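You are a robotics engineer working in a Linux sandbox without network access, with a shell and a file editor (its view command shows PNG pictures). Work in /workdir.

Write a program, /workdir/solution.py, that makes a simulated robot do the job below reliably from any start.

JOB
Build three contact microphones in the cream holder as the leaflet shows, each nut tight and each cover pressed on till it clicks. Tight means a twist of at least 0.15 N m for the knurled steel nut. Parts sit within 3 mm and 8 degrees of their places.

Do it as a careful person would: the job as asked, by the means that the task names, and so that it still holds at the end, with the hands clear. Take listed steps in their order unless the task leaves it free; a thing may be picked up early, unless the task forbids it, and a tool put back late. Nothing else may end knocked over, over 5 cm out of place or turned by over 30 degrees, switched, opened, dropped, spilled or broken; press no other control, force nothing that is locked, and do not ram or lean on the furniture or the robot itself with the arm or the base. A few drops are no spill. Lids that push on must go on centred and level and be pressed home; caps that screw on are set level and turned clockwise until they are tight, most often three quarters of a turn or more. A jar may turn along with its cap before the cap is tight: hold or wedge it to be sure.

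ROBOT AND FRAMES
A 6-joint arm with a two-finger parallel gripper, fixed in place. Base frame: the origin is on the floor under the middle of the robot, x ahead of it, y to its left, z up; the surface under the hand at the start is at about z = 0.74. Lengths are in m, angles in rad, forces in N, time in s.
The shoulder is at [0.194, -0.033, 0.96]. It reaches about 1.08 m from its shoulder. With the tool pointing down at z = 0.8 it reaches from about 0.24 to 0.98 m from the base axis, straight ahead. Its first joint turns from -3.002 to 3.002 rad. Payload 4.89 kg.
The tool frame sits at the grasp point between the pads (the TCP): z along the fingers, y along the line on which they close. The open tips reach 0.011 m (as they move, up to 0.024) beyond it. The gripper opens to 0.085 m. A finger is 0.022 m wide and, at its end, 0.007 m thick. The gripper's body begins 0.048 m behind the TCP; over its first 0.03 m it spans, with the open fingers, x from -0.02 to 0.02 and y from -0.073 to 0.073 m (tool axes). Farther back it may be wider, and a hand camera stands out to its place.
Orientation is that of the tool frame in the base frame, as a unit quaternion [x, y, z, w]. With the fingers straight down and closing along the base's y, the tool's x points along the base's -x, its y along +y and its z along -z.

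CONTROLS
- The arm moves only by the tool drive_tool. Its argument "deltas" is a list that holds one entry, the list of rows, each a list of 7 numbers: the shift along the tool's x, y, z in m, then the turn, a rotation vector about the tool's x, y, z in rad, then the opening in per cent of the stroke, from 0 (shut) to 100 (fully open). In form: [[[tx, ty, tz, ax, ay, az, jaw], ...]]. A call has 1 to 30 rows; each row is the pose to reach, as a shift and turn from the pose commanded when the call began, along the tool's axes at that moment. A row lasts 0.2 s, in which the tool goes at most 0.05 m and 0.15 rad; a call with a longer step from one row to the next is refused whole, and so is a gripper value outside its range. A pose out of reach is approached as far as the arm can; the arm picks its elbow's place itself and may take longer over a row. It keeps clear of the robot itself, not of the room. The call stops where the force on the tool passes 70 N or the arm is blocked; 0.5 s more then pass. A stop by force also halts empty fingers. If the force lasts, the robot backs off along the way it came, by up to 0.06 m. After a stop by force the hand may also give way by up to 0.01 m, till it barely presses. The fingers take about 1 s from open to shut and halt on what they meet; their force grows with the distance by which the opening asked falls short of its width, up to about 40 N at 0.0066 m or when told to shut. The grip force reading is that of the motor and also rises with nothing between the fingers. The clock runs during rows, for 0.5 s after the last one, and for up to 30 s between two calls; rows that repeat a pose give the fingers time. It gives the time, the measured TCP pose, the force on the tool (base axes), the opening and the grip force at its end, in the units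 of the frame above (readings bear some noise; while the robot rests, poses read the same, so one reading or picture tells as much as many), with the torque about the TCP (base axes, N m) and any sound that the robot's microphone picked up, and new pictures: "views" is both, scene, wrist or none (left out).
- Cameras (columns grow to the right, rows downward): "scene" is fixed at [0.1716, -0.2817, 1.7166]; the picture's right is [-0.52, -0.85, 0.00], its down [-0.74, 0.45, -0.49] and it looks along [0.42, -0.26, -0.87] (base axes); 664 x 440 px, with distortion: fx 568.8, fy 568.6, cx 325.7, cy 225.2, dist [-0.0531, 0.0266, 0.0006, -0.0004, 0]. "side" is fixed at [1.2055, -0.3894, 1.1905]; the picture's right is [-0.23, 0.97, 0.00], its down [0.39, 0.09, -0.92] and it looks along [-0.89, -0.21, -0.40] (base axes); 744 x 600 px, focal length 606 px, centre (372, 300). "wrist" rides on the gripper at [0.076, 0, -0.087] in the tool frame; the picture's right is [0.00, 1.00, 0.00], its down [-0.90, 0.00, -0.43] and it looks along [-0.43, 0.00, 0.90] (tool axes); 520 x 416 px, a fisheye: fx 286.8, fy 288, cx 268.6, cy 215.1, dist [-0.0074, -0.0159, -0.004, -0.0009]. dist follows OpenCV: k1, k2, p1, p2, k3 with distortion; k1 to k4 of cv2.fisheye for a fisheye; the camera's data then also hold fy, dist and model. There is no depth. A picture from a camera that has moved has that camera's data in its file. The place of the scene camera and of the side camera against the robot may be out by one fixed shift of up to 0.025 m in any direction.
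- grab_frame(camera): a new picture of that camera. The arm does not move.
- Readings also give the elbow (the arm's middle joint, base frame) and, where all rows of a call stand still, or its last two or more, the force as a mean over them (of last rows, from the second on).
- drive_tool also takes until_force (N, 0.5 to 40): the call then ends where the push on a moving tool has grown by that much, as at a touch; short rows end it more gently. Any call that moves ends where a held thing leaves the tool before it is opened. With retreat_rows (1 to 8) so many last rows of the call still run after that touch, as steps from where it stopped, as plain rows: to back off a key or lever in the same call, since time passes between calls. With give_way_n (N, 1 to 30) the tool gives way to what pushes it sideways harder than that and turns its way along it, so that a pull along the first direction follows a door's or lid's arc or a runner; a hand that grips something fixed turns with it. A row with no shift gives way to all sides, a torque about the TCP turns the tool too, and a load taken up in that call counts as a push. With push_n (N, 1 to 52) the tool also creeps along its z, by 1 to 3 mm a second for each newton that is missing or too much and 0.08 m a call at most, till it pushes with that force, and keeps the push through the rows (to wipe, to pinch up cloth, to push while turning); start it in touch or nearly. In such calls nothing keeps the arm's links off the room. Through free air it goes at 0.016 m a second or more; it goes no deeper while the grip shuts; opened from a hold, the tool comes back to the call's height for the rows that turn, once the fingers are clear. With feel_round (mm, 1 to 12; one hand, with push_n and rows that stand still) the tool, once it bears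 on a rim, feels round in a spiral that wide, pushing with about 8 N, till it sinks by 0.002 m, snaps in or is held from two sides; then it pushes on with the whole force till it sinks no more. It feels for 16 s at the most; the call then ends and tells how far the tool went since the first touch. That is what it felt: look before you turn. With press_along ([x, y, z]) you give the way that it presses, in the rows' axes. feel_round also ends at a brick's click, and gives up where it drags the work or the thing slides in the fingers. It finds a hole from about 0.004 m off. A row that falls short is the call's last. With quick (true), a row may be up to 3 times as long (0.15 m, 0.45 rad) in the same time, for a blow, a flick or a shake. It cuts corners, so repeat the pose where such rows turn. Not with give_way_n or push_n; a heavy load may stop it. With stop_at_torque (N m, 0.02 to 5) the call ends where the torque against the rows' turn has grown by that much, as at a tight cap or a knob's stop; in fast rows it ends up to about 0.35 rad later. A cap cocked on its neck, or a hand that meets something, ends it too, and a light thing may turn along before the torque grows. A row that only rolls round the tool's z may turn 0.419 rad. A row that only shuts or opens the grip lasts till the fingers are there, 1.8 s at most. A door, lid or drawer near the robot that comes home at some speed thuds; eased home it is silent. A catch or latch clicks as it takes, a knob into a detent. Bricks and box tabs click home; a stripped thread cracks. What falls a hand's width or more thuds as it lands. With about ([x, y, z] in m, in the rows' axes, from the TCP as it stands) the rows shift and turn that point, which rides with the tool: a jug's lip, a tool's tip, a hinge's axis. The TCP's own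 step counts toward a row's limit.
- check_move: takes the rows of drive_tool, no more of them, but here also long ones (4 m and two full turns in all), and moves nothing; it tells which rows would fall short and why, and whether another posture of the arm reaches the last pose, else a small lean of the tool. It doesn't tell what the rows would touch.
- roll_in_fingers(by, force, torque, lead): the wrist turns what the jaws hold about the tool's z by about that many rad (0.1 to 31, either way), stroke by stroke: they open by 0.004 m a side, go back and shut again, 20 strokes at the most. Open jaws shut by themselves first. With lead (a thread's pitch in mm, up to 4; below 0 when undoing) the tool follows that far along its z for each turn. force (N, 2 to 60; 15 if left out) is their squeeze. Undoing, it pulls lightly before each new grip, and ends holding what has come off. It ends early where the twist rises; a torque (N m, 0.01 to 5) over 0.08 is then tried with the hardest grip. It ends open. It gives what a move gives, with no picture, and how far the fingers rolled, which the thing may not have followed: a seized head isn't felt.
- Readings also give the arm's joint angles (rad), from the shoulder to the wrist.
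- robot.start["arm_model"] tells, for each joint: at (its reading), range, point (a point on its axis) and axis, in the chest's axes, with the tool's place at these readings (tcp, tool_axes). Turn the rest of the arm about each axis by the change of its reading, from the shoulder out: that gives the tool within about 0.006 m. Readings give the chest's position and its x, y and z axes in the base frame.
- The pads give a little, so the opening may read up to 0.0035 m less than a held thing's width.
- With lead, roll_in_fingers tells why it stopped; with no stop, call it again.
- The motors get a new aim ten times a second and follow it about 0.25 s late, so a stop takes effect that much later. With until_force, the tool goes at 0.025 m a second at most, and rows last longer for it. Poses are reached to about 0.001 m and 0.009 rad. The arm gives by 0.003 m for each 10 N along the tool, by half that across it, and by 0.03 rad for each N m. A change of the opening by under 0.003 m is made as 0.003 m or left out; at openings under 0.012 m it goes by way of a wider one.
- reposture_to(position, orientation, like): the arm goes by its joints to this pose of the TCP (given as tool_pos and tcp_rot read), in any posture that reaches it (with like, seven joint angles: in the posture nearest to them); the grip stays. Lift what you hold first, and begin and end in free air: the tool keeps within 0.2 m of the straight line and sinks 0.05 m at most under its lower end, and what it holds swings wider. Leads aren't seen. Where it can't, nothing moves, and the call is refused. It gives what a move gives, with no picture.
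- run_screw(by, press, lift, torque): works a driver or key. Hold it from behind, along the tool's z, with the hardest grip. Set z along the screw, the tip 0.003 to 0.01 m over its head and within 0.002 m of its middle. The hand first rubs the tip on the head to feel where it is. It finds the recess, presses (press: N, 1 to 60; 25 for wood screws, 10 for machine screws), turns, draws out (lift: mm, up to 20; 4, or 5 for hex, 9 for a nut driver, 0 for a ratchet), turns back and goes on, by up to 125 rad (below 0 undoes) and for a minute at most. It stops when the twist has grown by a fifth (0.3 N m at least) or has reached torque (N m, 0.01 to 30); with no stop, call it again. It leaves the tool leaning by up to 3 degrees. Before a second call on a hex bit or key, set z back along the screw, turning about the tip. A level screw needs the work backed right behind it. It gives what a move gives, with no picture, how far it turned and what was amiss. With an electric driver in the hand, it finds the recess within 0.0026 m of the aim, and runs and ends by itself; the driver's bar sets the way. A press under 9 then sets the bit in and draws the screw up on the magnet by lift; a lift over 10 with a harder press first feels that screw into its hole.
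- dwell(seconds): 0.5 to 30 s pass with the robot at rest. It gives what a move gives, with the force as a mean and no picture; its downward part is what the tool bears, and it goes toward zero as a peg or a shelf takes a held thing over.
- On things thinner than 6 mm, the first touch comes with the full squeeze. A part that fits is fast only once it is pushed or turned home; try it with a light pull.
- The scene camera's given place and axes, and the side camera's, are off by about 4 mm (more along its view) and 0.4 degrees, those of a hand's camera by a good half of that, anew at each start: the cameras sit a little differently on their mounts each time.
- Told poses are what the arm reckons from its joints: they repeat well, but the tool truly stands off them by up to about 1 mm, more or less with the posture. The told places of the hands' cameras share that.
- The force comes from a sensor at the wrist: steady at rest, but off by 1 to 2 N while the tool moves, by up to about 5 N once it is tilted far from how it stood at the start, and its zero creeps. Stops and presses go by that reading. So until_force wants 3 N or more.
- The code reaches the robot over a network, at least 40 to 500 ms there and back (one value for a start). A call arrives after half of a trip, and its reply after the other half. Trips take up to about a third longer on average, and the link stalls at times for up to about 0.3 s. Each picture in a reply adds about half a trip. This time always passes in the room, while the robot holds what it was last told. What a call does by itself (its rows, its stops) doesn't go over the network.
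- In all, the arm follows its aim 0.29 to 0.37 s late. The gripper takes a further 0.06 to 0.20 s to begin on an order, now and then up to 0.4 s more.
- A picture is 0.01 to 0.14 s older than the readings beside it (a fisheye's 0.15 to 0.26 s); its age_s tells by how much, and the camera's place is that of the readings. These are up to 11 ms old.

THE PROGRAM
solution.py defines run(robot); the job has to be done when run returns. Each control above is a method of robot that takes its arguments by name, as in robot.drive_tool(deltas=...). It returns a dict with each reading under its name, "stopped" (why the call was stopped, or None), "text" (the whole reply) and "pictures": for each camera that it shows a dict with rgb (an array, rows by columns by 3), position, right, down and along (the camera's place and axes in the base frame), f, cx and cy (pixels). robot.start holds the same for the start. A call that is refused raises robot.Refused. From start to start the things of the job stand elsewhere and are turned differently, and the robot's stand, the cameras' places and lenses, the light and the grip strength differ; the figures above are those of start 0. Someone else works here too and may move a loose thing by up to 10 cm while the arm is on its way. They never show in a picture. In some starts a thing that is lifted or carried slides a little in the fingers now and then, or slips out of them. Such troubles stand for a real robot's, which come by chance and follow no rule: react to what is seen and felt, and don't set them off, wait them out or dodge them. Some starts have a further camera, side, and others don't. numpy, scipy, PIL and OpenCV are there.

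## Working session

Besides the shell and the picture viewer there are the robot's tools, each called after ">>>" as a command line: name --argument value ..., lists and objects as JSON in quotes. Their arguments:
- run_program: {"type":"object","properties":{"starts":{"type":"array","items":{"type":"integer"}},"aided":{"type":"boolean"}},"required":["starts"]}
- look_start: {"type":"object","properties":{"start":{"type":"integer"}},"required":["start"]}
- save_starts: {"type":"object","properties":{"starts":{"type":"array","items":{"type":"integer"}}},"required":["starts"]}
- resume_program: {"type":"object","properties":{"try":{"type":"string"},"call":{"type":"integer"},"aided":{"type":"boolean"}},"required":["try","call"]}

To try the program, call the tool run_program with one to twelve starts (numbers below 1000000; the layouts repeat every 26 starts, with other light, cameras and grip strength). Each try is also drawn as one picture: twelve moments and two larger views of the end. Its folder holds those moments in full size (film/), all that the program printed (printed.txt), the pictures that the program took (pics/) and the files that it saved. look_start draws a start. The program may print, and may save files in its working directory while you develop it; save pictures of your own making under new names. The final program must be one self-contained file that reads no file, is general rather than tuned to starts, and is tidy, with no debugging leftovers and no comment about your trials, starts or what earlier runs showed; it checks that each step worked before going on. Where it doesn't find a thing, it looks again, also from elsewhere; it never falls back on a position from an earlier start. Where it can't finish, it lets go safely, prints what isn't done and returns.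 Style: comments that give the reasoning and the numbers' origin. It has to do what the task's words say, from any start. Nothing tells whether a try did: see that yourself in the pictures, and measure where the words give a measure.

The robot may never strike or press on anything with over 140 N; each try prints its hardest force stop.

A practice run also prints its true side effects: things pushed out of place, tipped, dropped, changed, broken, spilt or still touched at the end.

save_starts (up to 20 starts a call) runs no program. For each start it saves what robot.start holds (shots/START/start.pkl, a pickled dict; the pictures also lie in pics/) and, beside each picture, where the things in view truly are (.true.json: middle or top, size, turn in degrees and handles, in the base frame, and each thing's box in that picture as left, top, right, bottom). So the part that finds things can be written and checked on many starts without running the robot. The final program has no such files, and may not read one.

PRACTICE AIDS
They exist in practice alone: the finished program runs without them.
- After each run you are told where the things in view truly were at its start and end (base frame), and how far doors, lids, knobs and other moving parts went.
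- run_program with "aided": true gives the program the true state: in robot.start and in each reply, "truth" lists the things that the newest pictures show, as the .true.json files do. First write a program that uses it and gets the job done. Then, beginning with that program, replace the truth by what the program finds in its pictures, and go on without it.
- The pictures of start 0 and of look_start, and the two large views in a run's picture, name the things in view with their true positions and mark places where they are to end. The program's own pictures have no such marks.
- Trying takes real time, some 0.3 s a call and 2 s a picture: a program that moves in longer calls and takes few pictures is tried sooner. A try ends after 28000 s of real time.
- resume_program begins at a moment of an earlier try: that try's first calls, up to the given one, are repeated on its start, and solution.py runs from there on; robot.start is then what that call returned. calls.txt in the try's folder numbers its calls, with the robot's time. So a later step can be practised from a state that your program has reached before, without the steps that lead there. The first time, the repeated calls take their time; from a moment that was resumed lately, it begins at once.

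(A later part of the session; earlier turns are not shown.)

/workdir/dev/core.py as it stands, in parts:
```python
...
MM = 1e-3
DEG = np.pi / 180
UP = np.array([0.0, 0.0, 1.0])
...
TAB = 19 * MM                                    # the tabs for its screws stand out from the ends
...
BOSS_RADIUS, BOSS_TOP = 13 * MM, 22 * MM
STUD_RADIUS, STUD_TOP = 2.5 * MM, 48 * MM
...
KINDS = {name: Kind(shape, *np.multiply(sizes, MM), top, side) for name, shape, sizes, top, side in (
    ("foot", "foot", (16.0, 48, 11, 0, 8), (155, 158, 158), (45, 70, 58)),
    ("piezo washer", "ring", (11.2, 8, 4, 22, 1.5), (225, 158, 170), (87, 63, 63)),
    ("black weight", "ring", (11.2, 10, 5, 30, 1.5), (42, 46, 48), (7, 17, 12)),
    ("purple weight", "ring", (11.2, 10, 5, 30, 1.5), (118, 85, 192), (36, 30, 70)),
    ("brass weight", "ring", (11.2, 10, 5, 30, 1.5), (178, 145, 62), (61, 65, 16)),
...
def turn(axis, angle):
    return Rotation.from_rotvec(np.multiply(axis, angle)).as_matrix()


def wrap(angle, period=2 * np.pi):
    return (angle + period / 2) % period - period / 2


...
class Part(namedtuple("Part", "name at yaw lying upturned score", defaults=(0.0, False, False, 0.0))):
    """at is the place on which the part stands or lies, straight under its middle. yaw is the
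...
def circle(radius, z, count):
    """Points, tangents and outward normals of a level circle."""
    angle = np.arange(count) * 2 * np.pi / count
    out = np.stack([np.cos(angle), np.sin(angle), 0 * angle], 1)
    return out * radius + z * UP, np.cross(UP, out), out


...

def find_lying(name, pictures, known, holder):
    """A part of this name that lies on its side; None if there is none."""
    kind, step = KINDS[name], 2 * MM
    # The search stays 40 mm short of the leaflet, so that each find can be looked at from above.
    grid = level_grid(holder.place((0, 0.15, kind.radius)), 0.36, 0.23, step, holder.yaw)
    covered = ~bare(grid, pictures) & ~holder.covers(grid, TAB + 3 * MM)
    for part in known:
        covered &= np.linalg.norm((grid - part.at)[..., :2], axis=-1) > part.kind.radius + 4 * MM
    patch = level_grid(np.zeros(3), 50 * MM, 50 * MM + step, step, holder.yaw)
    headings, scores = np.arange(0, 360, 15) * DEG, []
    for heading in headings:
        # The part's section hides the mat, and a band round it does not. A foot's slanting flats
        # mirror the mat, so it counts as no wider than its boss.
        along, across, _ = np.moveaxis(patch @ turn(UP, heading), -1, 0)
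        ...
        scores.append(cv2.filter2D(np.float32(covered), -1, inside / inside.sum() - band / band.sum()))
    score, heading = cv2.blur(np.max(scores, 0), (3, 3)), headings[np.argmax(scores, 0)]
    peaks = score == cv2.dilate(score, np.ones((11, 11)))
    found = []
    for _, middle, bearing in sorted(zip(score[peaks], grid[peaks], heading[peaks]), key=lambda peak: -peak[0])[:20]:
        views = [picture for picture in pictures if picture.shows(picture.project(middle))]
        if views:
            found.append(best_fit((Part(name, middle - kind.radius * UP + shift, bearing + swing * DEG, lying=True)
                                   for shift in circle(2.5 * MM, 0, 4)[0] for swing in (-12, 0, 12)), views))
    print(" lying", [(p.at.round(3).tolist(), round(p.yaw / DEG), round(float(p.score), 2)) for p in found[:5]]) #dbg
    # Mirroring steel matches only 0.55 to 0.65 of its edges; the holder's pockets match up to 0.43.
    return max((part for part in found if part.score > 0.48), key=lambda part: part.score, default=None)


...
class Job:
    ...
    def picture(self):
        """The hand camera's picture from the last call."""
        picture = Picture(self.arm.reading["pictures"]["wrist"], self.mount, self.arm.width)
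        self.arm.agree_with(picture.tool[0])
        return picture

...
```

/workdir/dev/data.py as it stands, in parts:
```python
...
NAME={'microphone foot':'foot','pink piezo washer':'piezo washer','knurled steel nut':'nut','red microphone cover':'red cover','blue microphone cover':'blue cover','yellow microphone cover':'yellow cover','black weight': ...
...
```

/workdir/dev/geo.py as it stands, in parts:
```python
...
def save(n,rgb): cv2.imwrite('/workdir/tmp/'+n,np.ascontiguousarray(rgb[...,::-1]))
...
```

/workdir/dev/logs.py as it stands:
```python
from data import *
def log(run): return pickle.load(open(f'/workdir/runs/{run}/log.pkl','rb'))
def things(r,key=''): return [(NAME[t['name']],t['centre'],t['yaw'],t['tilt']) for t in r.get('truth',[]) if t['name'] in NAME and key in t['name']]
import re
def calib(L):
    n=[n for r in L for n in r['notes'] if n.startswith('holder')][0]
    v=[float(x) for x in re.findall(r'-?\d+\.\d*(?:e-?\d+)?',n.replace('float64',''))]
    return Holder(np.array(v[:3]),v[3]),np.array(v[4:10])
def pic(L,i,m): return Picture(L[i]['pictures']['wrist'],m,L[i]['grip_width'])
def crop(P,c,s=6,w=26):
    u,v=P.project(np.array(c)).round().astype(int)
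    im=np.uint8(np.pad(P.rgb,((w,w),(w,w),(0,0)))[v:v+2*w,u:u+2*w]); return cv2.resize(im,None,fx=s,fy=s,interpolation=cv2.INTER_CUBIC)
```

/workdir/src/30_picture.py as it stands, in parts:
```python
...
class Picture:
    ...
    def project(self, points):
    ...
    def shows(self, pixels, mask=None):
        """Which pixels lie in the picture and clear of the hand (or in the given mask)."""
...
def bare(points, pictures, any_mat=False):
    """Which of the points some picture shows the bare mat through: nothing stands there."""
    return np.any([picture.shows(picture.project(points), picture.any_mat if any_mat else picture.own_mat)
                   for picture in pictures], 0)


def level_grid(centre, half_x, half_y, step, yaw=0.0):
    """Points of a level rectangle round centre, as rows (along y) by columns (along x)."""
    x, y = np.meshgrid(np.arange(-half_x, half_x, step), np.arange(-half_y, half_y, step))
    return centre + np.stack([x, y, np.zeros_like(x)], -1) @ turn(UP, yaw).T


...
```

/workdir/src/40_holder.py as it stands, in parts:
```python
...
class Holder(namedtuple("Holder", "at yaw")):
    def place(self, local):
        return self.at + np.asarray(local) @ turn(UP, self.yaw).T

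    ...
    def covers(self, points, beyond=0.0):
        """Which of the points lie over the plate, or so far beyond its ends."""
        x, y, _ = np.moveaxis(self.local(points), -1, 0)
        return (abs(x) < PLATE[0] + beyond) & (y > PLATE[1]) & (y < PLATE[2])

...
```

View /workdir/tmp/a.png

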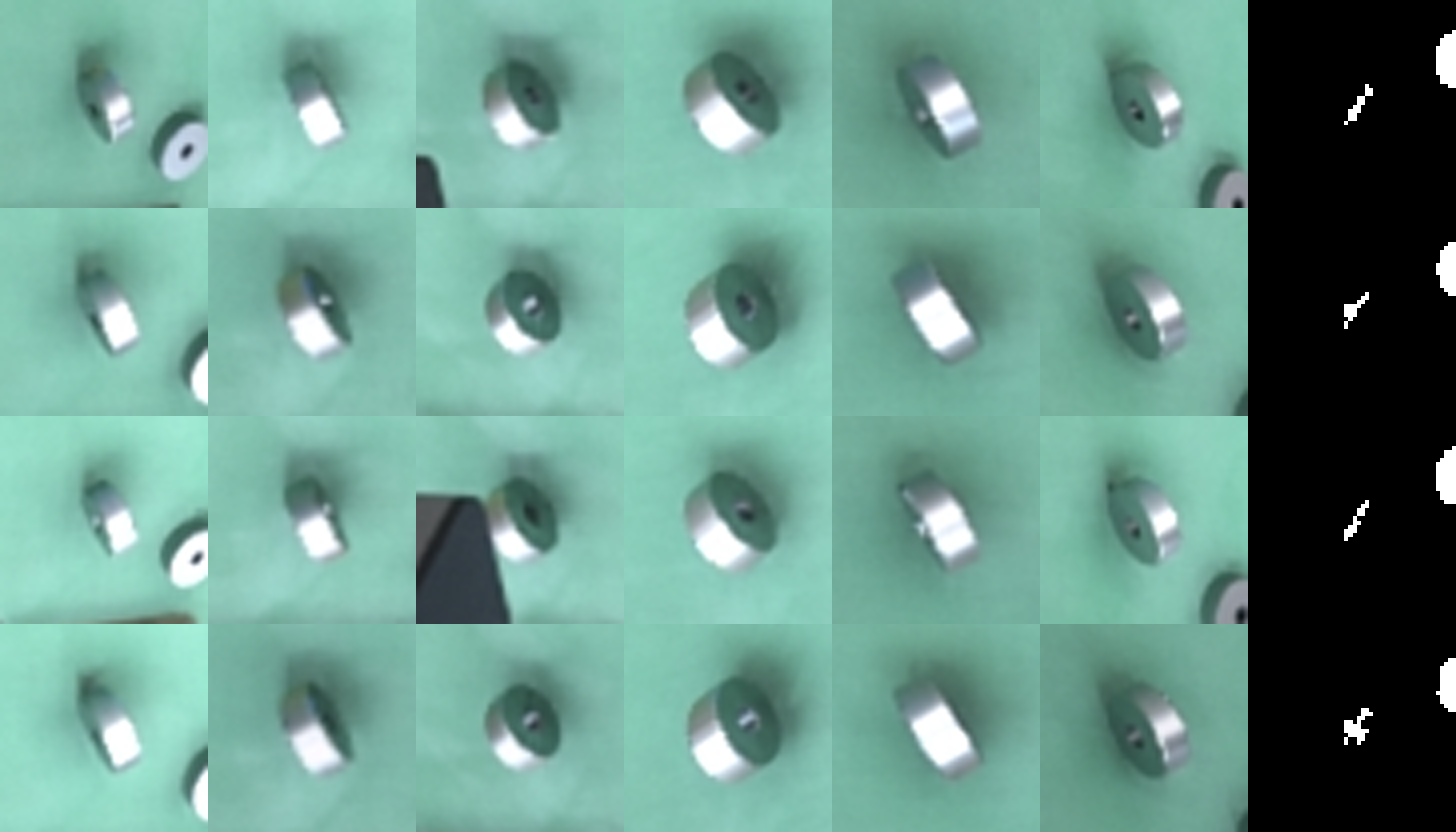

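```bash
cd /workdir && sed -n 1,58p src/30_picture.py; cat src/40_holder.py | sed -n 1,40p; cat > dev/lyrank.py <<'E'
from logs import *
import glob,sys
def peaks_of(name,pictures,known,holder,mode):
    kind, step = KINDS[name], 2 * MM
    grid = level_grid(holder.place((0, 0.15, kind.radius)), 0.36, 0.23, step, holder.yaw)
    if mode==0: covered = ~bare(grid, pictures)
    else:
        mat=sum(np.float32(bare(grid,[p])) for p in pictures); n=sum(np.float32(p.shows(p.project(grid))) for p in pictures)
        covered=(1-mat/np.maximum(n,1))
        covered = covered>0.55 if mode==1 else covered**2 if mode==2 else covered
    covered=covered*~holder.covers(grid, TAB + 3 * MM)
    for part in known:
        covered = covered*(np.linalg.norm((grid - part.at)[..., :2], axis=-1) > part.kind.radius + 4 * MM)
    patch = level_grid(np.zeros(3), 50 * MM, 50 * MM + step, step, holder.yaw)
    headings, scores = np.arange(0, 360, 15) * DEG, []
    for heading in headings:
        along, across, _ = np.moveaxis(patch @ turn(UP, heading), -1, 0)
        along = along + kind.middle
        radius = np.where(along > BOSS_TOP, STUD_RADIUS, BOSS_RADIUS) if kind.shape == "foot" else kind.radius
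        inside = np.uint8((abs(across) <= radius) & (along >= 0) & (along <= kind.height))
        band = cv2.dilate(inside, np.ones((11, 11))) - cv2.dilate(inside, np.ones((5, 5)))
        scores.append(cv2.filter2D(np.float32(covered), -1, inside / inside.sum() - band / band.sum()))
    score, heading = cv2.blur(np.max(scores, 0), (3, 3)), headings[np.argmax(scores, 0)]
    peaks = score == cv2.dilate(score, np.ones((11, 11)))
    return sorted(zip(score[peaks], grid[peaks], heading[peaks]), key=lambda peak: -peak[0])
for d in sorted(glob.glob('runs/01[3-7]_*')):
    try: L=log(d[5:]); H,m=calib(L)
    except Exception as e: continue
    for i,r in enumerate(L):
        if any(n.startswith(' lying') for n in r['notes']):
            T=things(r)
            ly=[(n,c,y,t) for n,c,y,t in T if 70<t<110]
            if not ly: continue
            n,c,y,t=ly[0]
            V=[pic(L,k,m) for k in range(i-5,i+1) if 'wrist' in L[k].get('pictures',{})]
            known=[Part(a,np.array(b)) for a,b,_,tt in T if not 70<tt<110]
            out=[]
            for mode in (0,1,2,3):
                P=peaks_of(n,V,known,H,mode)
                k=next((k for k,p in enumerate(P) if np.hypot(*(p[1]-c)[:2])<.008),None)
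                out.append(None if k is None else (k,round(float(P[k][0]),2),round(np.hypot(*(P[k][1]-c)[:2])*1e3),round(wrap(P[k][2]-0,np.pi)/DEG)))
            print(d[5:],i,n,len(V),out)
E
./py dev/lyrank.py
```

```text
# ------------------------------------------------------------------------------------ pictures

def shrunk(mask):
    """A mask without the two pixels along its border, which blur mixes with what lies outside."""
    return cv2.erode(np.uint8(mask), np.ones((5, 5), np.uint8), borderValue=0) > 0


class Picture:
    """A picture with its lens, and the camera's place in the base frame.

    mount is the hand camera's error on its mount (shift and rotation vector, in its own axes);
    opening is that of the fingers, which hide a part of the hand camera's view.
    """

    def __init__(self, data, mount=np.zeros(6), opening=None):
        self.lens = data
        self.rgb = np.asarray(data["rgb"], np.float32)
        left, _, right = np.linalg.svd(np.array([data["right"], data["down"], data["along"]]).T)
        self.told_at, self.told_axes = np.array(data["position"], float), left @ right
        self.remount(mount)
        self.clear = np.ones(self.rgb.shape[:2], np.uint8)
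        if opening is not None:
            self.mask_hand(opening)
        self.clear = shrunk(self.clear)
        # Where the picture shows a bare mat, nothing stands in the line of sight. This bench's
        # mat is green; the next one's is blue, and is not told from a blue cover.
        red, green, blue = cv2.split(cv2.blur(log_colour(self.rgb), (3, 3)))
        self.any_mat = shrunk(self.clear & (green - red > 0.2))
        self.own_mat = shrunk(self.clear & (green - red > 0.2) & (green - blue > -0.1))

    def remount(self, mount):
        self.at = self.told_at + self.told_axes @ mount[:3]
        self.axes = self.told_axes @ Rotation.from_rotvec(mount[3:]).as_matrix()

    @property
    def tool(self):
        """The tool's place and axes, from the camera's told ones, which have more digits."""
        pitch = 25.5 * DEG       # the camera looks this much towards the fingers
        mounted = np.array([[0, -np.cos(pitch), -np.sin(pitch)], [1, 0, 0], [0, -np.sin(pitch), np.cos(pitch)]])
        axes = self.told_axes @ mounted.T
        return self.told_at - axes @ CAMERA_AT, axes

    def mask_hand(self, opening):
        at, axes = self.tool
        rows, columns = np.indices(self.clear.shape)
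        # The image circle ends a little beyond one focal length from the centre.
        self.clear[np.hypot(columns - self.lens["cx"], rows - self.lens["cy"]) > self.lens["f"]] = 0
        boxes = hand_boxes(opening)
        for low, high in np.delete(boxes, (0, 2), axis=0):
            grid = np.stack(np.meshgrid(*np.linspace(low, high, 4).T), -1).reshape(-1, 3)
            hull = cv2.convexHull(self.project(at + grid @ axes.T).astype(np.int32))
            cv2.fillConvexPoly(self.clear, hull, 0)

    def project(self, points):
        x, y, z = np.moveaxis((points - self.at) @ self.axes, -1, 0)
        lens = self.lens
        if lens.get("model") == "fisheye":
            r = np.maximum(np.hypot(x, y), 1e-9)
# ------------------------------------------------------------------------------------ the holder

class Holder(namedtuple("Holder", "at yaw")):
    def place(self, local):
        return self.at + np.asarray(local) @ turn(UP, self.yaw).T

    def local(self, points):
        return (points - self.at) @ turn(UP, self.yaw)

    def covers(self, points, beyond=0.0):
        """Which of the points lie over the plate, or so far beyond its ends."""
        x, y, _ = np.moveaxis(self.local(points), -1, 0)
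        return (abs(x) < PLATE[0] + beyond) & (y > PLATE[1]) & (y < PLATE[2])

    def pocket(self, index):
        """The middle of a pocket's floor."""
        return self.place(((index - 1) * PITCH, 0, PLATE_TOP))


HOLDER_SURE = 0.6     # the holder matches its pattern by 0.6 to 0.95, other things by 0.4 at most


def spot_holder(picture, centre, half):
    """Search a square of the table for the holder's pattern, in every turn. Good to a few mm."""
    step = 3 * MM
    x, y, _ = np.moveaxis(level_grid(np.zeros(3), 120 * MM, 57 * MM, step), -1, 0)
    pattern = np.full(x.shape + (3,), (70, 120, 90))                                # the mat
    pattern[(abs(x) < PLATE[0]) & (y > PLATE[1]) & (y < PLATE[2])] = (190, 180, 155)
    for k, colour in enumerate(((45, 90, 200), (230, 190, 30), (205, 45, 45))):
        pattern[(abs(x - (k - 1) * PITCH) < LABEL[0]) & (y > LABEL[1]) & (y < LABEL[2])] = colour

    def features(rgb):
        # Hue counts double: it is the three labels that tell the holder from other pale things.
        log = log_colour(rgb)
        return cv2.GaussianBlur(2 * log - 1.5 * log.mean(2, keepdims=True), (0, 0), 1.0)

    pattern = features(pattern)
    pixels = picture.project(level_grid(centre + LABEL_TOP * UP, half, half, step))
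    table = features(picture.colours(pixels) * picture.shows(pixels)[..., None])
    size, best = table.shape[0], (0.0, None)
015_start2 28 nut 6 [(0, 0.82, 1, 75), (0, 0.96, 2, 75), (0, 0.86, 1, 75), (0, 0.86, 3, 60)]
015_start2 59 red cover 6 [(0, 0.82, 1, 0), (0, 0.72, 5, -75), (0, 0.72, 5, -75), (0, 0.68, 7, -75)]
015_start2 96 foot 6 [None, None, None, None]
015_start2 112 foot 6 [None, None, None, None]
015_start2 144 foot 6 [None, None, None, None]
015_start2 177 foot 6 [None, None, None, None]
015_start7 29 nut 6 [(183, 0.33, 2, -15), (0, 0.91, 2, -15), (2, 0.61, 2, 15), (1, 0.66, 2, -15)]
015_start7 62 nut 6 [(14, 0.47, 3, -15), (0, 0.91, 3, -15), (1, 0.67, 3, 15), (0, 0.68, 3, -15)]
015_start7 95 nut 6 [(15, 0.45, 2, 0), (0, 0.88, 4, -15), (1, 0.64, 2, 15), (1, 0.67, 2, -15)]
015_start7 145 foot 6 [None, None, None, None]
015_start7 159 foot 6 [None, None, None, None]
015_start7 182 foot 6 [None, None, None, None]
015_start7 213 foot 6 [None, None, None, None]
016_start12 28 foot 6 [None, None, None, None]
016_start12 57 blue cover 6 [(0, 0.98, 1, 30), (0, 0.82, 1, 30), (0, 0.87, 1, 30), (0, 0.78, 1, 30)]
016_start12 85 yellow cover 6 [(0, 0.89, 2, -30), None, (0, 0.75, 3, -30), None]
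016_start12 113 piezo washer 6 [(0, 0.95, 1, 30), (2, 0.76, 1, 30), (0, 0.8, 1, 30), (0, 0.67, 1, 30)]
016_start12 143 brass weight 6 [(0, 0.96, 1, 0), (0, 0.9, 1, -15), (0, 0.86, 1, -15), (0, 0.72, 1, 30)]
016_start12 171 purple weight 6 [(0, 0.94, 0, 75), (0, 0.88, 2, 75), (0, 0.88, 0, 75), (0, 0.82, 0, 75)]
016_start21 28 foot 6 [None, None, None, None]
016_start21 56 blue cover 6 [(0, 0.95, 2, 60), (0, 0.82, 2, 60), (0, 0.83, 2, 60), (0, 0.7, 2, 45)]
016_start21 84 yellow cover 6 [(0, 0.88, 0, -90), (0, 0.75, 6, 0), (0, 0.76, 0, -75), (0, 0.64, 6, 0)]
016_start21 112 piezo washer 6 [(0, 0.91, 0, -90), (0, 0.85, 0, -60), (0, 0.84, 0, -60), (1, 0.76, 0, -60)]
016_start21 141 brass weight 6 [(0, 0.98, 1, 60), (0, 0.93, 1, 60), (0, 0.91, 1, 60), (0, 0.83, 1, 45)]
016_start21 171 purple weight 6 [(0, 0.94, 1, 75), (0, 0.87, 1, 75), (0, 0.88, 1, 75), (0, 0.79, 2, 75)]
016_start5 29 foot 6 [(1, 0.54, 7, -30), None, None, None]
016_start5 58 blue cover 6 [(0, 0.95, 2, 30), (0, 0.82, 0, 30), (0, 0.85, 2, 30), (0, 0.75, 2, 30)]
016_start5 88 yellow cover 6 [(0, 0.98, 3, 30), (0, 0.82, 3, 30), (0, 0.87, 3, 30), (0, 0.77, 3, 30)]
016_start5 117 piezo washer 6 [(0, 0.98, 1, 30), (0, 0.8, 1, 30), (0, 0.86, 1, 30), (0, 0.72, 1, 30)]
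016_start5 146 brass weight 6 [(0, 0.95, 2, 30), (0, 0.97, 2, 45), (0, 0.91, 2, 30), (0, 0.8, 2, 30)]
017_start10 176 nut 6 [(367, 0.27, 3, 15), (0, 0.85, 3, 30), (0, 0.61, 3, 30), (0, 0.68, 3, 45)]
017_start10 182 nut 6 [(242, 0.27, 4, 15), (0, 0.89, 2, 30), (0, 0.63, 2, 15), (0, 0.7, 2, 30)]
017_start10 188 nut 6 [(394, 0.27, 2, 15), (0, 0.91, 3, 30), (0, 0.65, 2, 30), (0, 0.71, 2, 30)]
017_start10 194 nut 6 [(262, 0.33, 3, 15), (0, 0.85, 3, 30), (0, 0.62, 3, 15), (2, 0.66, 3, 30)]
017_start10 200 nut 6 [(49, 0.46, 3, 15), (0, 0.89, 2, 30), (0, 0.67, 2, 30), (1, 0.69, 2, 45)]
017_start10 206 nut 6 [(304, 0.34, 1, 15), (0, 0.87, 3, 45), (0, 0.63, 3, 30), (0, 0.69, 3, 45)]
017_start10 212 nut 6 [(130, 0.39, 2, 15), (0, 0.9, 2, 30), (0, 0.68, 2, 15), (0, 0.73, 2, 30)]
017_start19 103 piezo washer 6 [(0, 0.97, 0, 60), (0, 0.83, 0, 60), (0, 0.87, 0, 60), (0, 0.75, 2, 60)]
```

```bash
cd /workdir && python3 - <<'E'
import re
p='src/50_parts.py'; s=open(p).read()
old=s[s.index("    covered = ~bare(grid, pictures) & ~holder.covers(grid, TAB + 3 * MM)"):s.index("    patch = level_grid(np.zeros(3), 50 * MM")]
new='''    # The share of the pictures in which the mat is hidden there: a nut's faces mirror the mat in
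    # some. The power puts what hides it from all sides well above what does so from one.
    shown = sum(picture.shows(picture.project(grid)) for picture in pictures)
    covered = (1 - sum(bare(grid, [picture]) for picture in pictures) / np.maximum(shown, 1)) ** POWER
    covered[holder.covers(grid, TAB + 3 * MM)] = 0
    for part in known:
        covered[np.linalg.norm((grid - part.at)[..., :2], axis=-1) < part.kind.radius + 4 * MM] = 0
'''
s=s.replace(old,new)
s=s.replace("for shift in circle(2.5 * MM, 0, 4)[0] for swing in (-12, 0, 12)), views))","for shift in circle(2.5 * MM, 0, 4)[0] for swing in SWINGS), views))")
s=s.replace("def find_lying(","POWER, SWINGS = 3, (-24, -12, 0, 12, 24)\ndef find_lying(")
open(p,'w').write(s)
E
cat > dev/lyall.py <<'E'
from logs import *
import core,glob,sys
from multiprocessing import Pool
core.print=lambda *a:None
def one(d):
    res=[]
    try: L=log(d[5:]); H,m=calib(L)
    except Exception as e: return res
    for i,r in enumerate(L):
        if any(n.startswith(' lying') for n in r['notes']):
            T=things(r)
            ly=[(n,c,y,t) for n,c,y,t in T if 70<t<110]
            if not ly: continue
            n,c,y,t=ly[0]
            V=[pic(L,k,m) for k in range(i-5,i+1)]
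            known=[Part(a,np.array(b)) for a,b,_,tt in T if not 70<tt<110]
            out=[]
            for core.POWER in (2,3,5):
                p=core.find_lying(n,V,known,H)
                out.append(None if p is None else (round(float(p.score),2),round(np.hypot(*(p.at-c)[:2])*1e3),round(wrap(p.yaw,np.pi)/DEG)))
            res.append(f"{d[5:]} {i} {n} {out}")
    return res
with Pool(8) as P:
    for r in P.map(one,sorted(glob.glob('runs/01[5-7]_*')),1): 
        if r: print('\n'.join(r))
E
nproc; time ./py dev/lyall.py
```

```text
2
015_start2 28 nut [(0.76, 1, 61), (0.76, 1, 61), (0.76, 1, 61)]
015_start2 59 red cover [None, (0.82, 1, -1), (0.82, 1, -1)]
015_start2 96 foot [(0.62, 12, 0), (0.6, 12, 1), (0.63, 12, -1)]
015_start2 112 foot [(0.66, 12, 3), (0.66, 12, 3), (0.66, 12, 3)]
015_start2 144 foot [(0.62, 12, 1), (0.62, 12, 1), (0.62, 12, 1)]
015_start2 177 foot [(0.65, 12, 2), (0.65, 12, 2), (0.65, 12, 2)]
015_start7 29 nut [(0.83, 0, -1), (0.83, 0, -1), (0.83, 0, -1)]
015_start7 62 nut [(0.71, 1, 0), (0.71, 1, 0), (0.7, 1, 0)]
015_start7 95 nut [(0.78, 1, -1), (0.78, 1, -1), (0.78, 1, -1)]
015_start7 145 foot [(0.56, 13, 3), (0.56, 13, 3), (0.56, 13, 3)]
015_start7 159 foot [(0.54, 12, 3), (0.54, 12, 3), (0.52, 12, 4)]
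015_start7 182 foot [(0.6, 13, -1), (0.6, 12, -1), (0.6, 12, -1)]
015_start7 213 foot [(0.59, 13, 3), (0.58, 13, 4), (0.58, 13, 4)]
016_start12 28 foot [(0.62, 12, 29), (0.62, 12, 29), (0.62, 12, 29)]
016_start12 57 blue cover [(0.88, 0, 30), (0.88, 0, 30), (0.88, 0, 30)]
016_start12 85 yellow cover [(0.89, 1, -30), (0.89, 1, -30), (0.89, 1, -30)]
016_start12 113 piezo washer [(0.9, 0, 29), (0.9, 0, 29), (0.9, 0, 29)]
016_start12 143 brass weight [(0.86, 1, 0), (0.86, 1, 0), (0.85, 1, 0)]
016_start12 171 purple weight [(0.95, 1, 89), (0.95, 1, 89), (0.95, 1, 89)]
016_start21 28 foot [(0.65, 13, 29), (0.65, 13, 29), (0.65, 13, 29)]
016_start21 56 blue cover [(0.92, 1, 59), (0.92, 1, 59), (0.92, 1, 59)]
016_start21 84 yellow cover [(0.85, 1, 90), (0.85, 1, -90), (0.86, 1, 90)]
016_start21 112 piezo washer [(0.82, 1, -89), (0.82, 1, -89), (0.82, 1, -89)]
016_start21 141 brass weight [(0.89, 0, 61), (0.89, 0, 61), (0.89, 0, 61)]
016_start21 171 purple weight [(0.94, 1, -90), (0.94, 1, -90), (0.94, 1, -90)]
016_start5 29 foot [(0.61, 12, -29), (0.61, 12, -29), (0.61, 12, -29)]
016_start5 58 blue cover [(0.93, 1, 30), (0.93, 1, 30), (0.93, 1, 30)]
016_start5 88 yellow cover [(0.9, 1, 30), (0.9, 1, 30), (0.9, 1, 30)]
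016_start5 117 piezo washer [(0.83, 2, 31), (0.83, 2, 31), (0.83, 2, 31)]
016_start5 146 brass weight [(0.92, 2, 30), (0.92, 2, 30), (0.92, 2, 30)]
017_start10 176 nut [(0.86, 1, 31), (0.86, 1, 31), (0.86, 1, 31)]
017_start10 182 nut [(0.81, 1, 32), (0.81, 1, 32), (0.81, 1, 32)]
017_start10 188 nut [(0.78, 1, 32), (0.78, 1, 32), (0.78, 1, 32)]
017_start10 194 nut [(0.83, 0, 32), (0.83, 0, 32), (0.83, 0, 32)]
017_start10 200 nut [(0.83, 1, 32), (0.83, 1, 32), (0.82, 1, 32)]
017_start10 206 nut [(0.88, 1, 31), (0.88, 1, 31), (0.88, 1, 31)]
017_start10 212 nut [(0.8, 1, 32), (0.8, 1, 32), (0.8, 1, 32)]
017_start19 103 piezo washer [(0.89, 0, 59), (0.89, 0, 59), (0.89, 0, 59)]
real	3m28.808s
user	6m43.154s
sys	0m2.035s
```

```bash
cd /workdir && sed -n 1,60p runs/017_start14/trace.txt | cut -c1-220; echo; sed -n 14,60p runs/017_start19/trace.txt | cut -c1-220
```

```text
14 56.1 holder Holder(at=array([ 0.4077, -0.7008,  0.7396]), yaw=np.float64(-0.0005141430195175002)) [ 0.0022  0.0004 -0.001  -0.0058  0.0018 -0.0023] 0.7946428571428571
14 56.1 parts 15 []
14 56.1 plan foot 4.6 (array([ 0.455, -0.577,  0.771]), 81, 0) 30
15 63.9  look 0.68 [ 0.1 -0.   0. ] []
18 71.0  grip 0.032 18.7 [-1.4, 0.4, 3.5] inf
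18 71.0  seen 0.82 [-0.1  0.1  0. ] -0.6
19 75.0  seen 0.63 [-0.13 -0.1   0.  ] 1.0
21 80.5  lower True -0.08 [-0.2, -0.2, 0.9] 0.032
23 84.4  check 0.55 [-0.03 -0.63  0.  ] -0.5
23 84.4 plan foot 5.8 (array([ 0.622, -0.683,  0.771]), 92, 0) 90
24 88.9  look 0.0 [0. 0. 0.] []
30 109.6 parts 14 [('foot', [0.712, -0.663], 0.66)]
30 109.6 plan foot 6.1 (array([ 0.71 , -0.662,  0.772]), 335, -5) 90
31 118.2  look 0.69 [1.  0.4 0. ] []
33 123.8  blocked [ 0.0001 -0.0001  0.0041]
39 144.9 parts 14 []
39 144.9 plan foot 6.7 (array([ 0.477, -0.448,  0.773]), 115, -10) 90
40 152.2  look 0.7 [0.1 0.4 0. ] []
43 159.5  grip 0.032 18.2 [-0.4, 0.4, 0.8] inf
43 159.5  seen 0.77 [-0.36  0.17  0.  ] 0.3
44 163.5  seen 0.7 [-0.71 -0.02 -2.  ] -0.5
46 168.6  lower True 3.58 [-0.6, 0.3, -1.2] 0.032
47 170.3  push [0.3 0.7 0. ] [-0.  -0.3 -2.5] 0
50 175.8  check 0.74 [ 0.21 -0.2   0.  ] 0.3
50 175.8 plan foot 5.4 (array([ 0.71 , -0.662,  0.772]), 334, -5) 90
51 181.2  look 0.71 [0.6 0.6 0. ] []
53 186.7  blocked [-0.0003 -0.0001  0.0039]
59 207.7 parts 13 []
59 207.7 plan foot 5.9 (array([ 0.712, -0.658,  0.773]), 97, 10) 150
60 215.2  look 0.7 [ 0.2 -0.4  0. ] []
63 222.5  grip 0.032 18.0 [-0.3, -1.0, 2.6] inf
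63 222.5  seen 0.85 [0.06 0.15 0.  ] -0.9
64 226.6  seen 0.59 [-0.06  0.    0.  ] 1.1
66 232.2  lower True 0.01 [-0.5, -0.2, 0.7] 0.032
68 236.3  check 0.65 [-0.03 -0.78  0.  ] 0.5
68 236.3 plan piezo washer 4.1 (array([ 0.404, -0.516,  0.765]), 90, 0) 420
69 242.0  look 1.0 [-0.2 -0.1  0. ] []
72 249.2  grip 0.0228 18.0 [-0.4, 0.2, 2.9] 3.38
72 249.2  seen 0.76 [0.09 0.22 0.  ] 0.0
73 252.7  seen 0.63 [ 0.02 -0.    0.  ] 0.0
73 252.7  foot 0.66 [0.01 0.54 0.  ]
75 259.9  lower True 0.02 [-0.3, -0.1, 0.3] 0.0228
77 264.1  check 0.77 [0.64 0.07 0.  ] 0.0
77 264.1 plan piezo washer 5.1 (array([ 0.519, -0.593,  0.765]), 435, 0) 90
78 268.7  look 1.0 [0.1 0.3 0. ] []
81 276.0  grip 0.0228 17.5 [-0.2, -0.1, 0.4] 3.38
81 276.0  seen 0.84 [-0.11  0.22  0.  ] 0.0
82 279.3  seen 0.81 [ 0.01 -0.02  0.  ] 0.0
82 279.3  foot 0.57 [ 0.37 -0.31  0.  ]
84 286.7  lower True 0.23 [-0.6, -0.1, 0.7] 0.0228
86 290.8  check 0.7 [-0.02 -0.2   0.  ] 0.0
86 290.8 plan piezo washer 5.2 (array([ 0.378, -0.447,  0.765]), 90, 0) 120
87 294.9  look 1.0 [-0.2  0.   0. ] []
90 302.3  grip 0.022 17.7 [-0.6, -0.6, 0.7] 3.31
90 302.3  seen 0.8 [-0.21  0.17  0.  ] 0.0
91 306.2  seen 0.73 [-0.21  0.1   0.  ] 0.0
91 306.2  foot 0.73 [0.03 0.75 0.  ]
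93 313.5  lower True -0.29 [-0.6, 0.3, 0.9] 0.022
95 317.6  check 0.77 [-0.13  0.09  0.  ] 0.0
95 317.6 plan black weight 7.6 (array([ 0.23 , -0.583,  0.767]), 165, -10) 90

28 98.2  seen 0.8 [-0.03 -0.03 -2.  ] -0.0
28 98.2  slide -1.97
30 103.5  lower True -0.26 [-0.1, -0.1, -0.1] 0.032
32 107.5  check 0.5 [-0.12 -0.14  0.  ] -0.2
32 107.5 plan foot 5.7 (array([ 0.417, -0.508,  0.772]), 92, -5) 90
33 111.1  look 0.48 [-0.2  0.1  0. ] []
39 130.1 parts 13 [('foot', [0.417, -0.506], 0.63)]
39 130.1 plan foot 4.9 (array([ 0.417, -0.506,  0.771]), 273, 0) 150
41 141.3  look 0.0 [0. 0. 0.] []
48 165.2 parts 13 []
48 165.2 plan foot 3.9 (array([ 0.335, -0.557,  0.771]), 91, 0) 90
49 171.7  look 0.67 [0.  0.4 0. ] []
52 178.7  grip 0.032 17.2 [0.0, 0.0, 0.4] inf
52 178.7  seen 0.67 [0.01 0.08 0.  ] -0.9
53 182.3  seen 0.61 [-0.15  0.11  0.  ] -0.7
55 187.7  lower True 0.21 [0.1, 0.0, 0.9] 0.032
57 191.8  check 0.57 [ 0.02 -0.15  0.  ] 0.3
57 191.8 plan piezo washer 3.5 (array([ 0.463, -0.65 ,  0.766]), 435, 0) 420
58 196.7  look 1.0 [ 0.5 -0.1  0. ] []
61 203.7  grip 0.0224 21.6 [0.0, 0.4, 0.1] 3.36
61 203.7  seen 0.86 [ 0.15 -0.11  0.  ] 0.0
62 207.1  seen 0.85 [-1.56  0.04 -2.  ] 0.0
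62 207.1  foot 0.44 [-0.44  0.9   0.  ]
64 211.7  lower True 24.86 [-0.2, -0.1, 0.4] 0.0224
65 213.4  push [ 0.5 -0.7  0.1] [-0.1 -0.5 -2.7] 0
66 215.1  push [ 0.7 -0.9 -0.1] [ 0.1 -0.8 -4.6] 0
67 216.8  push [ 0.2 -0.4 -0.1] [-0.1 -0.8 -7.4] 0
68 218.6  push [ 0.4 -0.3  0.1] [ 0.  -0.7 -9.4] 0
69 220.3  push [ 0.1 -0.3 -0.1] [  0.2  -0.8 -12.5] 0
70 222.1  push [ 0.  -0.7  0.3] [  0.5  -0.6 -14.9] 0
71 223.8  push [ 0.2 -0.4  0. ] [  0.3  -0.9 -17. ] 0
72 225.5  push [ 0.4 -0.7  0.2] [  0.4  -1.  -19.7] 0
73 227.1  push [ 0.2 -0.2 -0.1] [  0.4  -0.8 -22.6] 0
74 228.9  push [ 0.6 -0.1 -0.4] [  0.4  -1.2 -24.6] 0
77 234.3  check 0.66 [ 0.33 -0.41  0.  ] 0.0
77 234.3 plan piezo washer 5.1 (array([ 0.494, -0.534,  0.766]), 150, 0) 90
78 240.4  look 1.0 [0.  0.1 0. ] []
81 248.2  grip 0.0228 16.2 [-0.6, 0.1, 0.9] 3.39
81 248.2  seen 0.79 [ 0.01 -0.07  0.  ] 0.0
82 250.3  again 0.0192 [ 0.4718 -0.5716  0.8518]
88 270.0 parts 11 []
88 270.0 recover Part(name='piezo washer', at=array([ 0.5038, -0.5144,  0.7399]), yaw=np.float64(0.0), lying=False, upturned=False, score=np.float64(1.0))
89 276.4  hole 3.62 3.57
89 276.4 tip piezo washer False (array([ 0.507, -0.527,  0.765]), 105, -50) 85
90 280.7  look 1.0 [ 0.2 -0.1  0. ] []
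93 287.9  grip 0.0228 21.2 [-2.1, -0.4, -1.5] 3.5
93 287.9  seen 0.78 [ 0.4  -0.35  0.  ] 0.0
```

```bash
cd /workdir && cat src/10_head.py src/60_plan.py; sed -n 40,94p src/40_holder.py; sed -n 262,275p src/70_job.py
```

```text
"""Build three contact microphones in the cream holder.

The leaflet's steps: a foot into each pocket, a piezo washer on each stud, the weights (black at
the blue label, purple at the yellow, brass at the red), a nut on each stud, and the covers by
the colours of the labels.

The holder is the calibration target for the hand camera. Every part is then found by fitting
its edges in that camera's pictures, looked at again before it is gripped and while it is held,
set down by touch, and checked in a last picture. Lengths are in m, angles in rad.
"""
from collections import namedtuple
from contextlib import suppress
from functools import lru_cache
from itertools import cycle

import cv2
import numpy as np
from scipy.optimize import least_squares
from scipy.spatial.transform import Rotation

MM = 1e-3
DEG = np.pi / 180
UP = np.array([0.0, 0.0, 1.0])
TABLE_Z = 0.74                   # as the job tells it; a touch gives the exact height

# The holder, in its own frame: origin on the table under the middle pocket, x from the blue
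# pocket to the red one, y towards the labels. Measured by triangulation with the hand camera.
PITCH = 72 * MM
PLATE = (107.4 * MM, -31.5 * MM, 46.0 * MM)      # half length, back edge, front edge
LABEL = (14 * MM, 30.8 * MM, 42.8 * MM)          # the same for a label
TAB = 19 * MM                                    # the tabs for its screws stand out from the ends
PLATE_TOP = 10 * MM                              # also the floor of the pockets
LABEL_TOP = 10.4 * MM
RIM_TOP = 16 * MM
POCKETS = ("blue", "yellow", "red")

# The parts, measured the same way. A foot is a hexagon, a round boss on it, and the stud.
HEX_FLAT, HEX_TOP = 16 * MM, 16 * MM             # middle to flat, height
HEX_CORNER = HEX_FLAT / np.cos(30 * DEG)
BOSS_RADIUS, BOSS_TOP = 13 * MM, 22 * MM
STUD_RADIUS, STUD_TOP = 2.5 * MM, 48 * MM
HOLE_RADIUS = 3.05 * MM                          # on top; a ring's hole widens towards its underside
MOUTH_RADIUS = 14.2 * MM                         # of a cover
THREAD = 1 * MM                                  # the stud's pitch
NUT_REST = 46 * MM                               # a nut comes to rest on the thread at this height
COVER_REST = 1.2 * MM                            # and a cover this far above its seat, till it clicks
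HOME = 1.2 * MM                                  # a part that is caught on an edge stands 2 mm or more too high

# The job asks for 0.15 N m. The rest covers the sensor's scatter (0.02) and what side forces add.
TIGHT = 0.25

# middle: the height of the middle of the part's body, a foot's stud not counted.
# seat: the height of the part's underside over the pocket's floor once it is home.
# hold: the height of the fingertips over that underside. They clear the table under a ring by
# 1.5 mm and the pocket's rim round a foot by 2 mm, and leave a cover's mouth free.
# top, side: the colours of the part, typical of the hand camera.
Kind = namedtuple("Kind", "shape radius height middle seat hold top side")
KINDS = {name: Kind(shape, *np.multiply(sizes, MM), top, side) for name, shape, sizes, top, side in (
    ("foot", "foot", (16.0, 48, 11, 0, 8), (155, 158, 158), (45, 70, 58)),
    ("piezo washer", "ring", (11.2, 8, 4, 22, 1.5), (225, 158, 170), (87, 63, 63)),
    ("black weight", "ring", (11.2, 10, 5, 30, 1.5), (42, 46, 48), (7, 17, 12)),
    ("purple weight", "ring", (11.2, 10, 5, 30, 1.5), (118, 85, 192), (36, 30, 70)),
    ("brass weight", "ring", (11.2, 10, 5, 30, 1.5), (178, 145, 62), (61, 65, 16)),
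    ("nut", "ring", (12.05, 9, 4.5, 40, 1.5), (155, 158, 158), (45, 70, 58)),
    ("blue cover", "cover", (16.3, 38, 19, 16, 12), (78, 124, 220), (34, 74, 130)),
    ("yellow cover", "cover", (16.3, 38, 19, 16, 12), (235, 213, 75), (150, 134, 27)),
    ("red cover", "cover", (16.3, 38, 19, 16, 12), (212, 75, 70), (133, 47, 36)),
)}

# The leaflet's steps 2 to 6, each for the blue, the yellow and the red pocket.
STEPS = (
    ("foot",) * 3,
    ("piezo washer",) * 3,
    ("black weight", "purple weight", "brass weight"),
    ("nut",) * 3,
    ("blue cover", "yellow cover", "red cover"),
)


class Trouble(Exception):
    """A step did not work, and trying it again has not helped."""


class Slipped(Trouble):
    """The held part has left the fingers."""


def turn(axis, angle):
    return Rotation.from_rotvec(np.multiply(axis, angle)).as_matrix()


def wrap(angle, period=2 * np.pi):
    return (angle + period / 2) % period - period / 2


def unit(v):
    return v / np.maximum(np.linalg.norm(v, axis=-1, keepdims=True), 1e-12)


# ------------------------------------------------------------------------------------ planning

PAD = 11 * MM            # half the width of a finger
PLAY = 14 * MM           # the fingers open this much wider than the part
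SQUEEZE = 2.5 * MM       # asked to shut this far under the part's width, they press with some 20 N
CARRY = 85 * MM          # over the table; a finished microphone stands 64 mm tall
LEANS = (-50 * DEG, 35 * DEG)     # at these the gripper's body or the camera is 25 mm over the table
FIT_LEAN = 25 * DEG               # the steepest lean with which a part is fitted


def grasp_pose(part, yaw, lean):
    """The pose in which the pads lie on a part."""
    kind = part.kind
    pose, tip = Pose(part.at, yaw, lean), fingertip(2 * kind.radius)
    if part.lying:
        # The tips reach 3.5 mm past the middle: leaning, they then just clear the table under a ring.
        return pose._replace(at=part.middle - pose.axes @ (0, 0, tip - 3.5 * MM))
    # A leaning pad stands on one corner. That corner is brought so near to the part's axis that
    # the pad's edge has risen by only 2 mm where it meets the part.
    side = -1.0 if lean < 0 else 1.0
    out = min(PAD * np.cos(lean), 2 * MM / max(abs(np.tan(lean)), 1e-6))
    return pose.moved(turn(UP, yaw) @ (side * out, 0, kind.hold) - pose.axes @ (side * PAD, 0, tip))


def view_pose(target, height, yaw, lean, angle=18 * DEG):
    """The pose, with the fingertips at that height over target, in which the camera sees target
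    at that angle from the tool's z. Beyond some 28 degrees fingers and held parts would hide it."""
    axes = Pose(target, yaw, lean).axes
    sight = axes @ (-np.sin(angle), 0, np.cos(angle))
    distance = (height + (axes @ (CAMERA_AT - fingertip(0) * UP))[2]) / -sight[2]
    return Pose(target - distance * sight - axes @ CAMERA_AT, yaw, lean)


@lru_cache
def hand_points(opening):
    """Points all over the hand in the tool frame, 10 mm apart at most."""
    return np.concatenate([
        np.stack(np.meshgrid(*(np.linspace(a, b, int((b - a) / (10 * MM)) + 2) for a, b in zip(*box))), -1).reshape(-1, 3)
        for box in hand_boxes(opening)])


def clearance(points, parts, holder=None):
    """The least distance from the points to the parts and the holder, taken as columns on the
    table. A hand that is clear of them is so on its straight way up as well."""
    columns = []
    for part in parts:
        x, y, z = part.at
        if part.kind.shape == "foot":
            # The stud is taken 7 mm thick, so that it cannot pass between the points.
            columns += [(x, y, HEX_CORNER, z + BOSS_TOP), (x, y, 7 * MM, z + STUD_TOP)]
        else:
            columns.append((x, y, part.kind.radius, z + part.kind.height))
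    least = np.inf
    for x, y, radius, top in columns:
        beside = np.hypot(points[:, 0] - x, points[:, 1] - y) - radius
        least = min(least, np.maximum(beside, points[:, 2] - top).min())
    if holder:
        x, y, z = holder.local(points).T
        least = min(least, np.max([abs(x) - PLATE[0] - TAB, PLATE[1] - y, y - PLATE[2], z - RIM_TOP], 0).min())
    return least


    size, best = table.shape[0], (0.0, None)
    for yaw in np.arange(0, 360, 5):
        spin = cv2.getRotationMatrix2D((size / 2, size / 2), float(yaw), 1)
        match = cv2.matchTemplate(cv2.warpAffine(table, spin, (size, size)), pattern, cv2.TM_CCOEFF_NORMED)
        _, score, _, corner = cv2.minMaxLoc(match)
        if score > best[0]:
            shift = (np.add(corner, np.divide(pattern.shape[1::-1], 2)) - size / 2) * step
            best = score, Holder(centre + turn(UP, yaw * DEG) @ (*shift, 0), wrap(yaw * DEG))
    return best


def holder_edges(holder):
    """Points and tangents on the outlines of the plate's top and of the labels."""
    points, tangents = [], []
    outlines = [(0.0, PLATE, PLATE_TOP, 18)] + [(k * PITCH, LABEL, LABEL_TOP, 6) for k in (-1, 0, 1)]
    for x, (half, back, front), z, count in outlines:
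        corners = np.array([(x - half, back, z), (x + half, back, z), (x + half, front, z), (x - half, front, z)])
        for a, b in zip(corners, np.roll(corners, -1, 0)):
            points += [a + (b - a) * s for s in np.linspace(0.12, 0.88, count)]
            tangents += [unit(b - a)] * count
    return holder.place(points), np.array(tangents) @ turn(UP, holder.yaw).T


def calibrate(pictures, holder, mount, floor=None):
    """Fit the holder's place and the hand camera's mount to pictures from several poses.

    The camera's height on the hand and the table's height look alike in the pictures; floor,
    the pocket's floor as found by touch, parts them. Returns also the share of edges that fit.
    """
    x = np.r_[holder.at, holder.yaw, mount]
    for reach in (5, 3, 2, 1.5):
        for picture in pictures:
            picture.remount(x[4:])
        found = [find_edges(picture, *holder_edges(Holder(x[:3], x[3])), reach) for picture in pictures]

        def misfit(x):
            points, _ = holder_edges(Holder(x[:3], x[3]))
            terms = []
            for picture, (pixels, normals, height) in zip(pictures, found):
                picture.remount(x[4:])
                terms.append(((picture.project(points) - pixels) * normals).sum(1)[height > 2 * EDGE])
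            # The job puts the mount's error at some 2.5 mm and 0.25 degrees.
            terms += [0.3 * x[4:7] / (2.5 * MM), 0.3 * x[7:] / (0.25 * DEG)]
            terms.append([0.0 if floor is None else (x[2] + PLATE_TOP - floor) / (0.01 * MM)])
            return np.concatenate(terms)

        if floor is not None:
            lift = floor - PLATE_TOP - x[2]
            x[2] += lift
            x[4:7] += pictures[0].told_axes.T @ (lift * UP)
        x = least_squares(misfit, x, loss="soft_l1", f_scale=0.3, x_scale=MM).x
    error = abs(misfit(x))
    return Holder(x[:3], x[3]), x[4:], (error < 0.7).sum() / (len(pictures) * len(found[0][0]))


                self.recover(goal.name)
        raise Trouble(f"no {goal.name} could be found and taken")

    def pick(self, part, plan):
        """Look at the part again and grip it. False if the bench has changed or the grip failed."""
        kind = part.kind
        self.failed.append(plan)
        self.arm.opening = 2 * kind.radius + PLAY
        picture = self.look(part.at, CARRY, plan.yaw, plan.lean)
        seen = fit_part(part, [picture])
        strangers = [other for other in find_parts([picture], part.at, 0.07, 0.07) if other.score > 0.7
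                     and not self.holder.covers(other.at) and not listed(other, self.loose + [part])]
        print(" look", round(seen.score, 2), ((seen.at - part.at) * 1e3).round(1), strangers) #dbg
        if seen.score < (0.35 if part.lying else 0.5):
```

```bash
cd /workdir && cat > /tmp/t.py <<'E'
from logs import *
from PIL import Image
L=log('017_start14'); H,m=calib(L)
for i in (31,32,33,34,51,52,53,54,61,62): print(i,L[i]['tool_pos'],L[i]['force'],L[i]['wrist_torque'],L[i]['grip_width'],L[i]['joint angles'],L[i]['stopped'],[t for t in things(L[i],'foot') if t[1][0]>.65])
print([(t['name'],t['centre']) for t in L[31]['truth'] if t['name'] not in NAME])
Image.fromarray(np.hstack([L[31]['pictures']['wrist']['rgb'],L[60]['pictures']['wrist']['rgb']])).save('tmp/a.png')
E
./py /tmp/t.py | cut -c1-420
```

```text
31 [0.6922, -0.6532, 0.8488] [-0.9, 0.0, 0.2] [0.02, -0.13, 0.01] 0.0464 [-0.962, 1.166, 0.0, 0.52, 1.759, 1.525, 2.608] None [('foot', [0.713, -0.663, 0.764], 126.0, 0)]
32 [0.7106, -0.6617, 0.8223] [-0.3, -0.4, 0.1] [0.07, -0.02, 0.02] 0.0464 [-0.951, 1.283, 0.0, 0.351, 1.709, 1.525, 2.601] None [('foot', [0.713, -0.663, 0.764], 126.0, 0)]
33 [0.711, -0.6615, 0.776] [-0.5, -0.3, 1.8] [0.08, -0.08, 0.02] 0.0464 [-0.951, 1.318, 0.0, 0.398, 1.789, 1.524, 2.601] stopped in row 12: the force on the tool changed by as much as was asked; the commanded pose now lies on the row's line, as far along as the tool got [('foot', [0.713, -0.663, 0.764], 126.0, 0)]
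34 [0.197, -0.507, 0.9379] [-0.4, -0.3, 0.4] [0.06, -0.07, -0.01] 0.0852 [-1.566, 0.168, 0.0, 1.936, 2.1, 1.567, 0.007] None [('foot', [0.713, -0.663, 0.764], 126.0, 0)]
51 [0.693, -0.6538, 0.8499] [-0.5, -0.2, 0.0] [0.03, -0.07, 0.01] 0.0464 [-0.962, 1.168, 0.0, 0.515, 1.758, 1.527, 2.635] None [('foot', [0.713, -0.663, 0.764], 126.0, 0)]
52 [0.7112, -0.6616, 0.8228] [-0.4, 0.0, 0.3] [0.02, -0.06, 0.01] 0.0464 [-0.949, 1.283, 0.0, 0.351, 1.71, 1.525, 2.618] None [('foot', [0.713, -0.663, 0.764], 126.0, 0)]
53 [0.7105, -0.6614, 0.7759] [-0.8, 0.2, 1.7] [0.06, -0.06, 0.01] 0.0468 [-0.951, 1.312, 0.0, 0.408, 1.798, 1.524, 2.616] stopped in row 12: the force on the tool changed by as much as was asked; the commanded pose now lies on the row's line, as far along as the tool got [('foot', [0.713, -0.663, 0.764], 126.0, 0)]
54 [0.2776, -0.5253, 0.9381] [-0.3, 0.1, 0.1] [0.02, -0.03, -0.01] 0.0852 [-1.415, 0.264, 0.0, 1.815, 2.075, 1.571, 0.161] None [('foot', [0.713, -0.663, 0.764], 126.0, 0)]
61 [0.7123, -0.6593, 0.8234] [-0.4, -0.4, 0.0] [0.07, -0.06, 0.02] 0.0464 [-0.911, 1.222, 0.0, 0.497, 1.862, 1.667, 0.564] None [('foot', [0.713, -0.663, 0.764], 126.0, 0)]
62 [0.7123, -0.6588, 0.7733] [-0.2, -0.7, 0.2] [0.15, -0.02, 0.03] 0.0464 [-0.909, 1.265, 0.0, 0.538, 1.948, 1.667, 0.564] None [('foot', [0.713, -0.663, 0.764], 126.0, 0)]
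[('blue lock ring', [0.715, -0.606, 0.747])]
```

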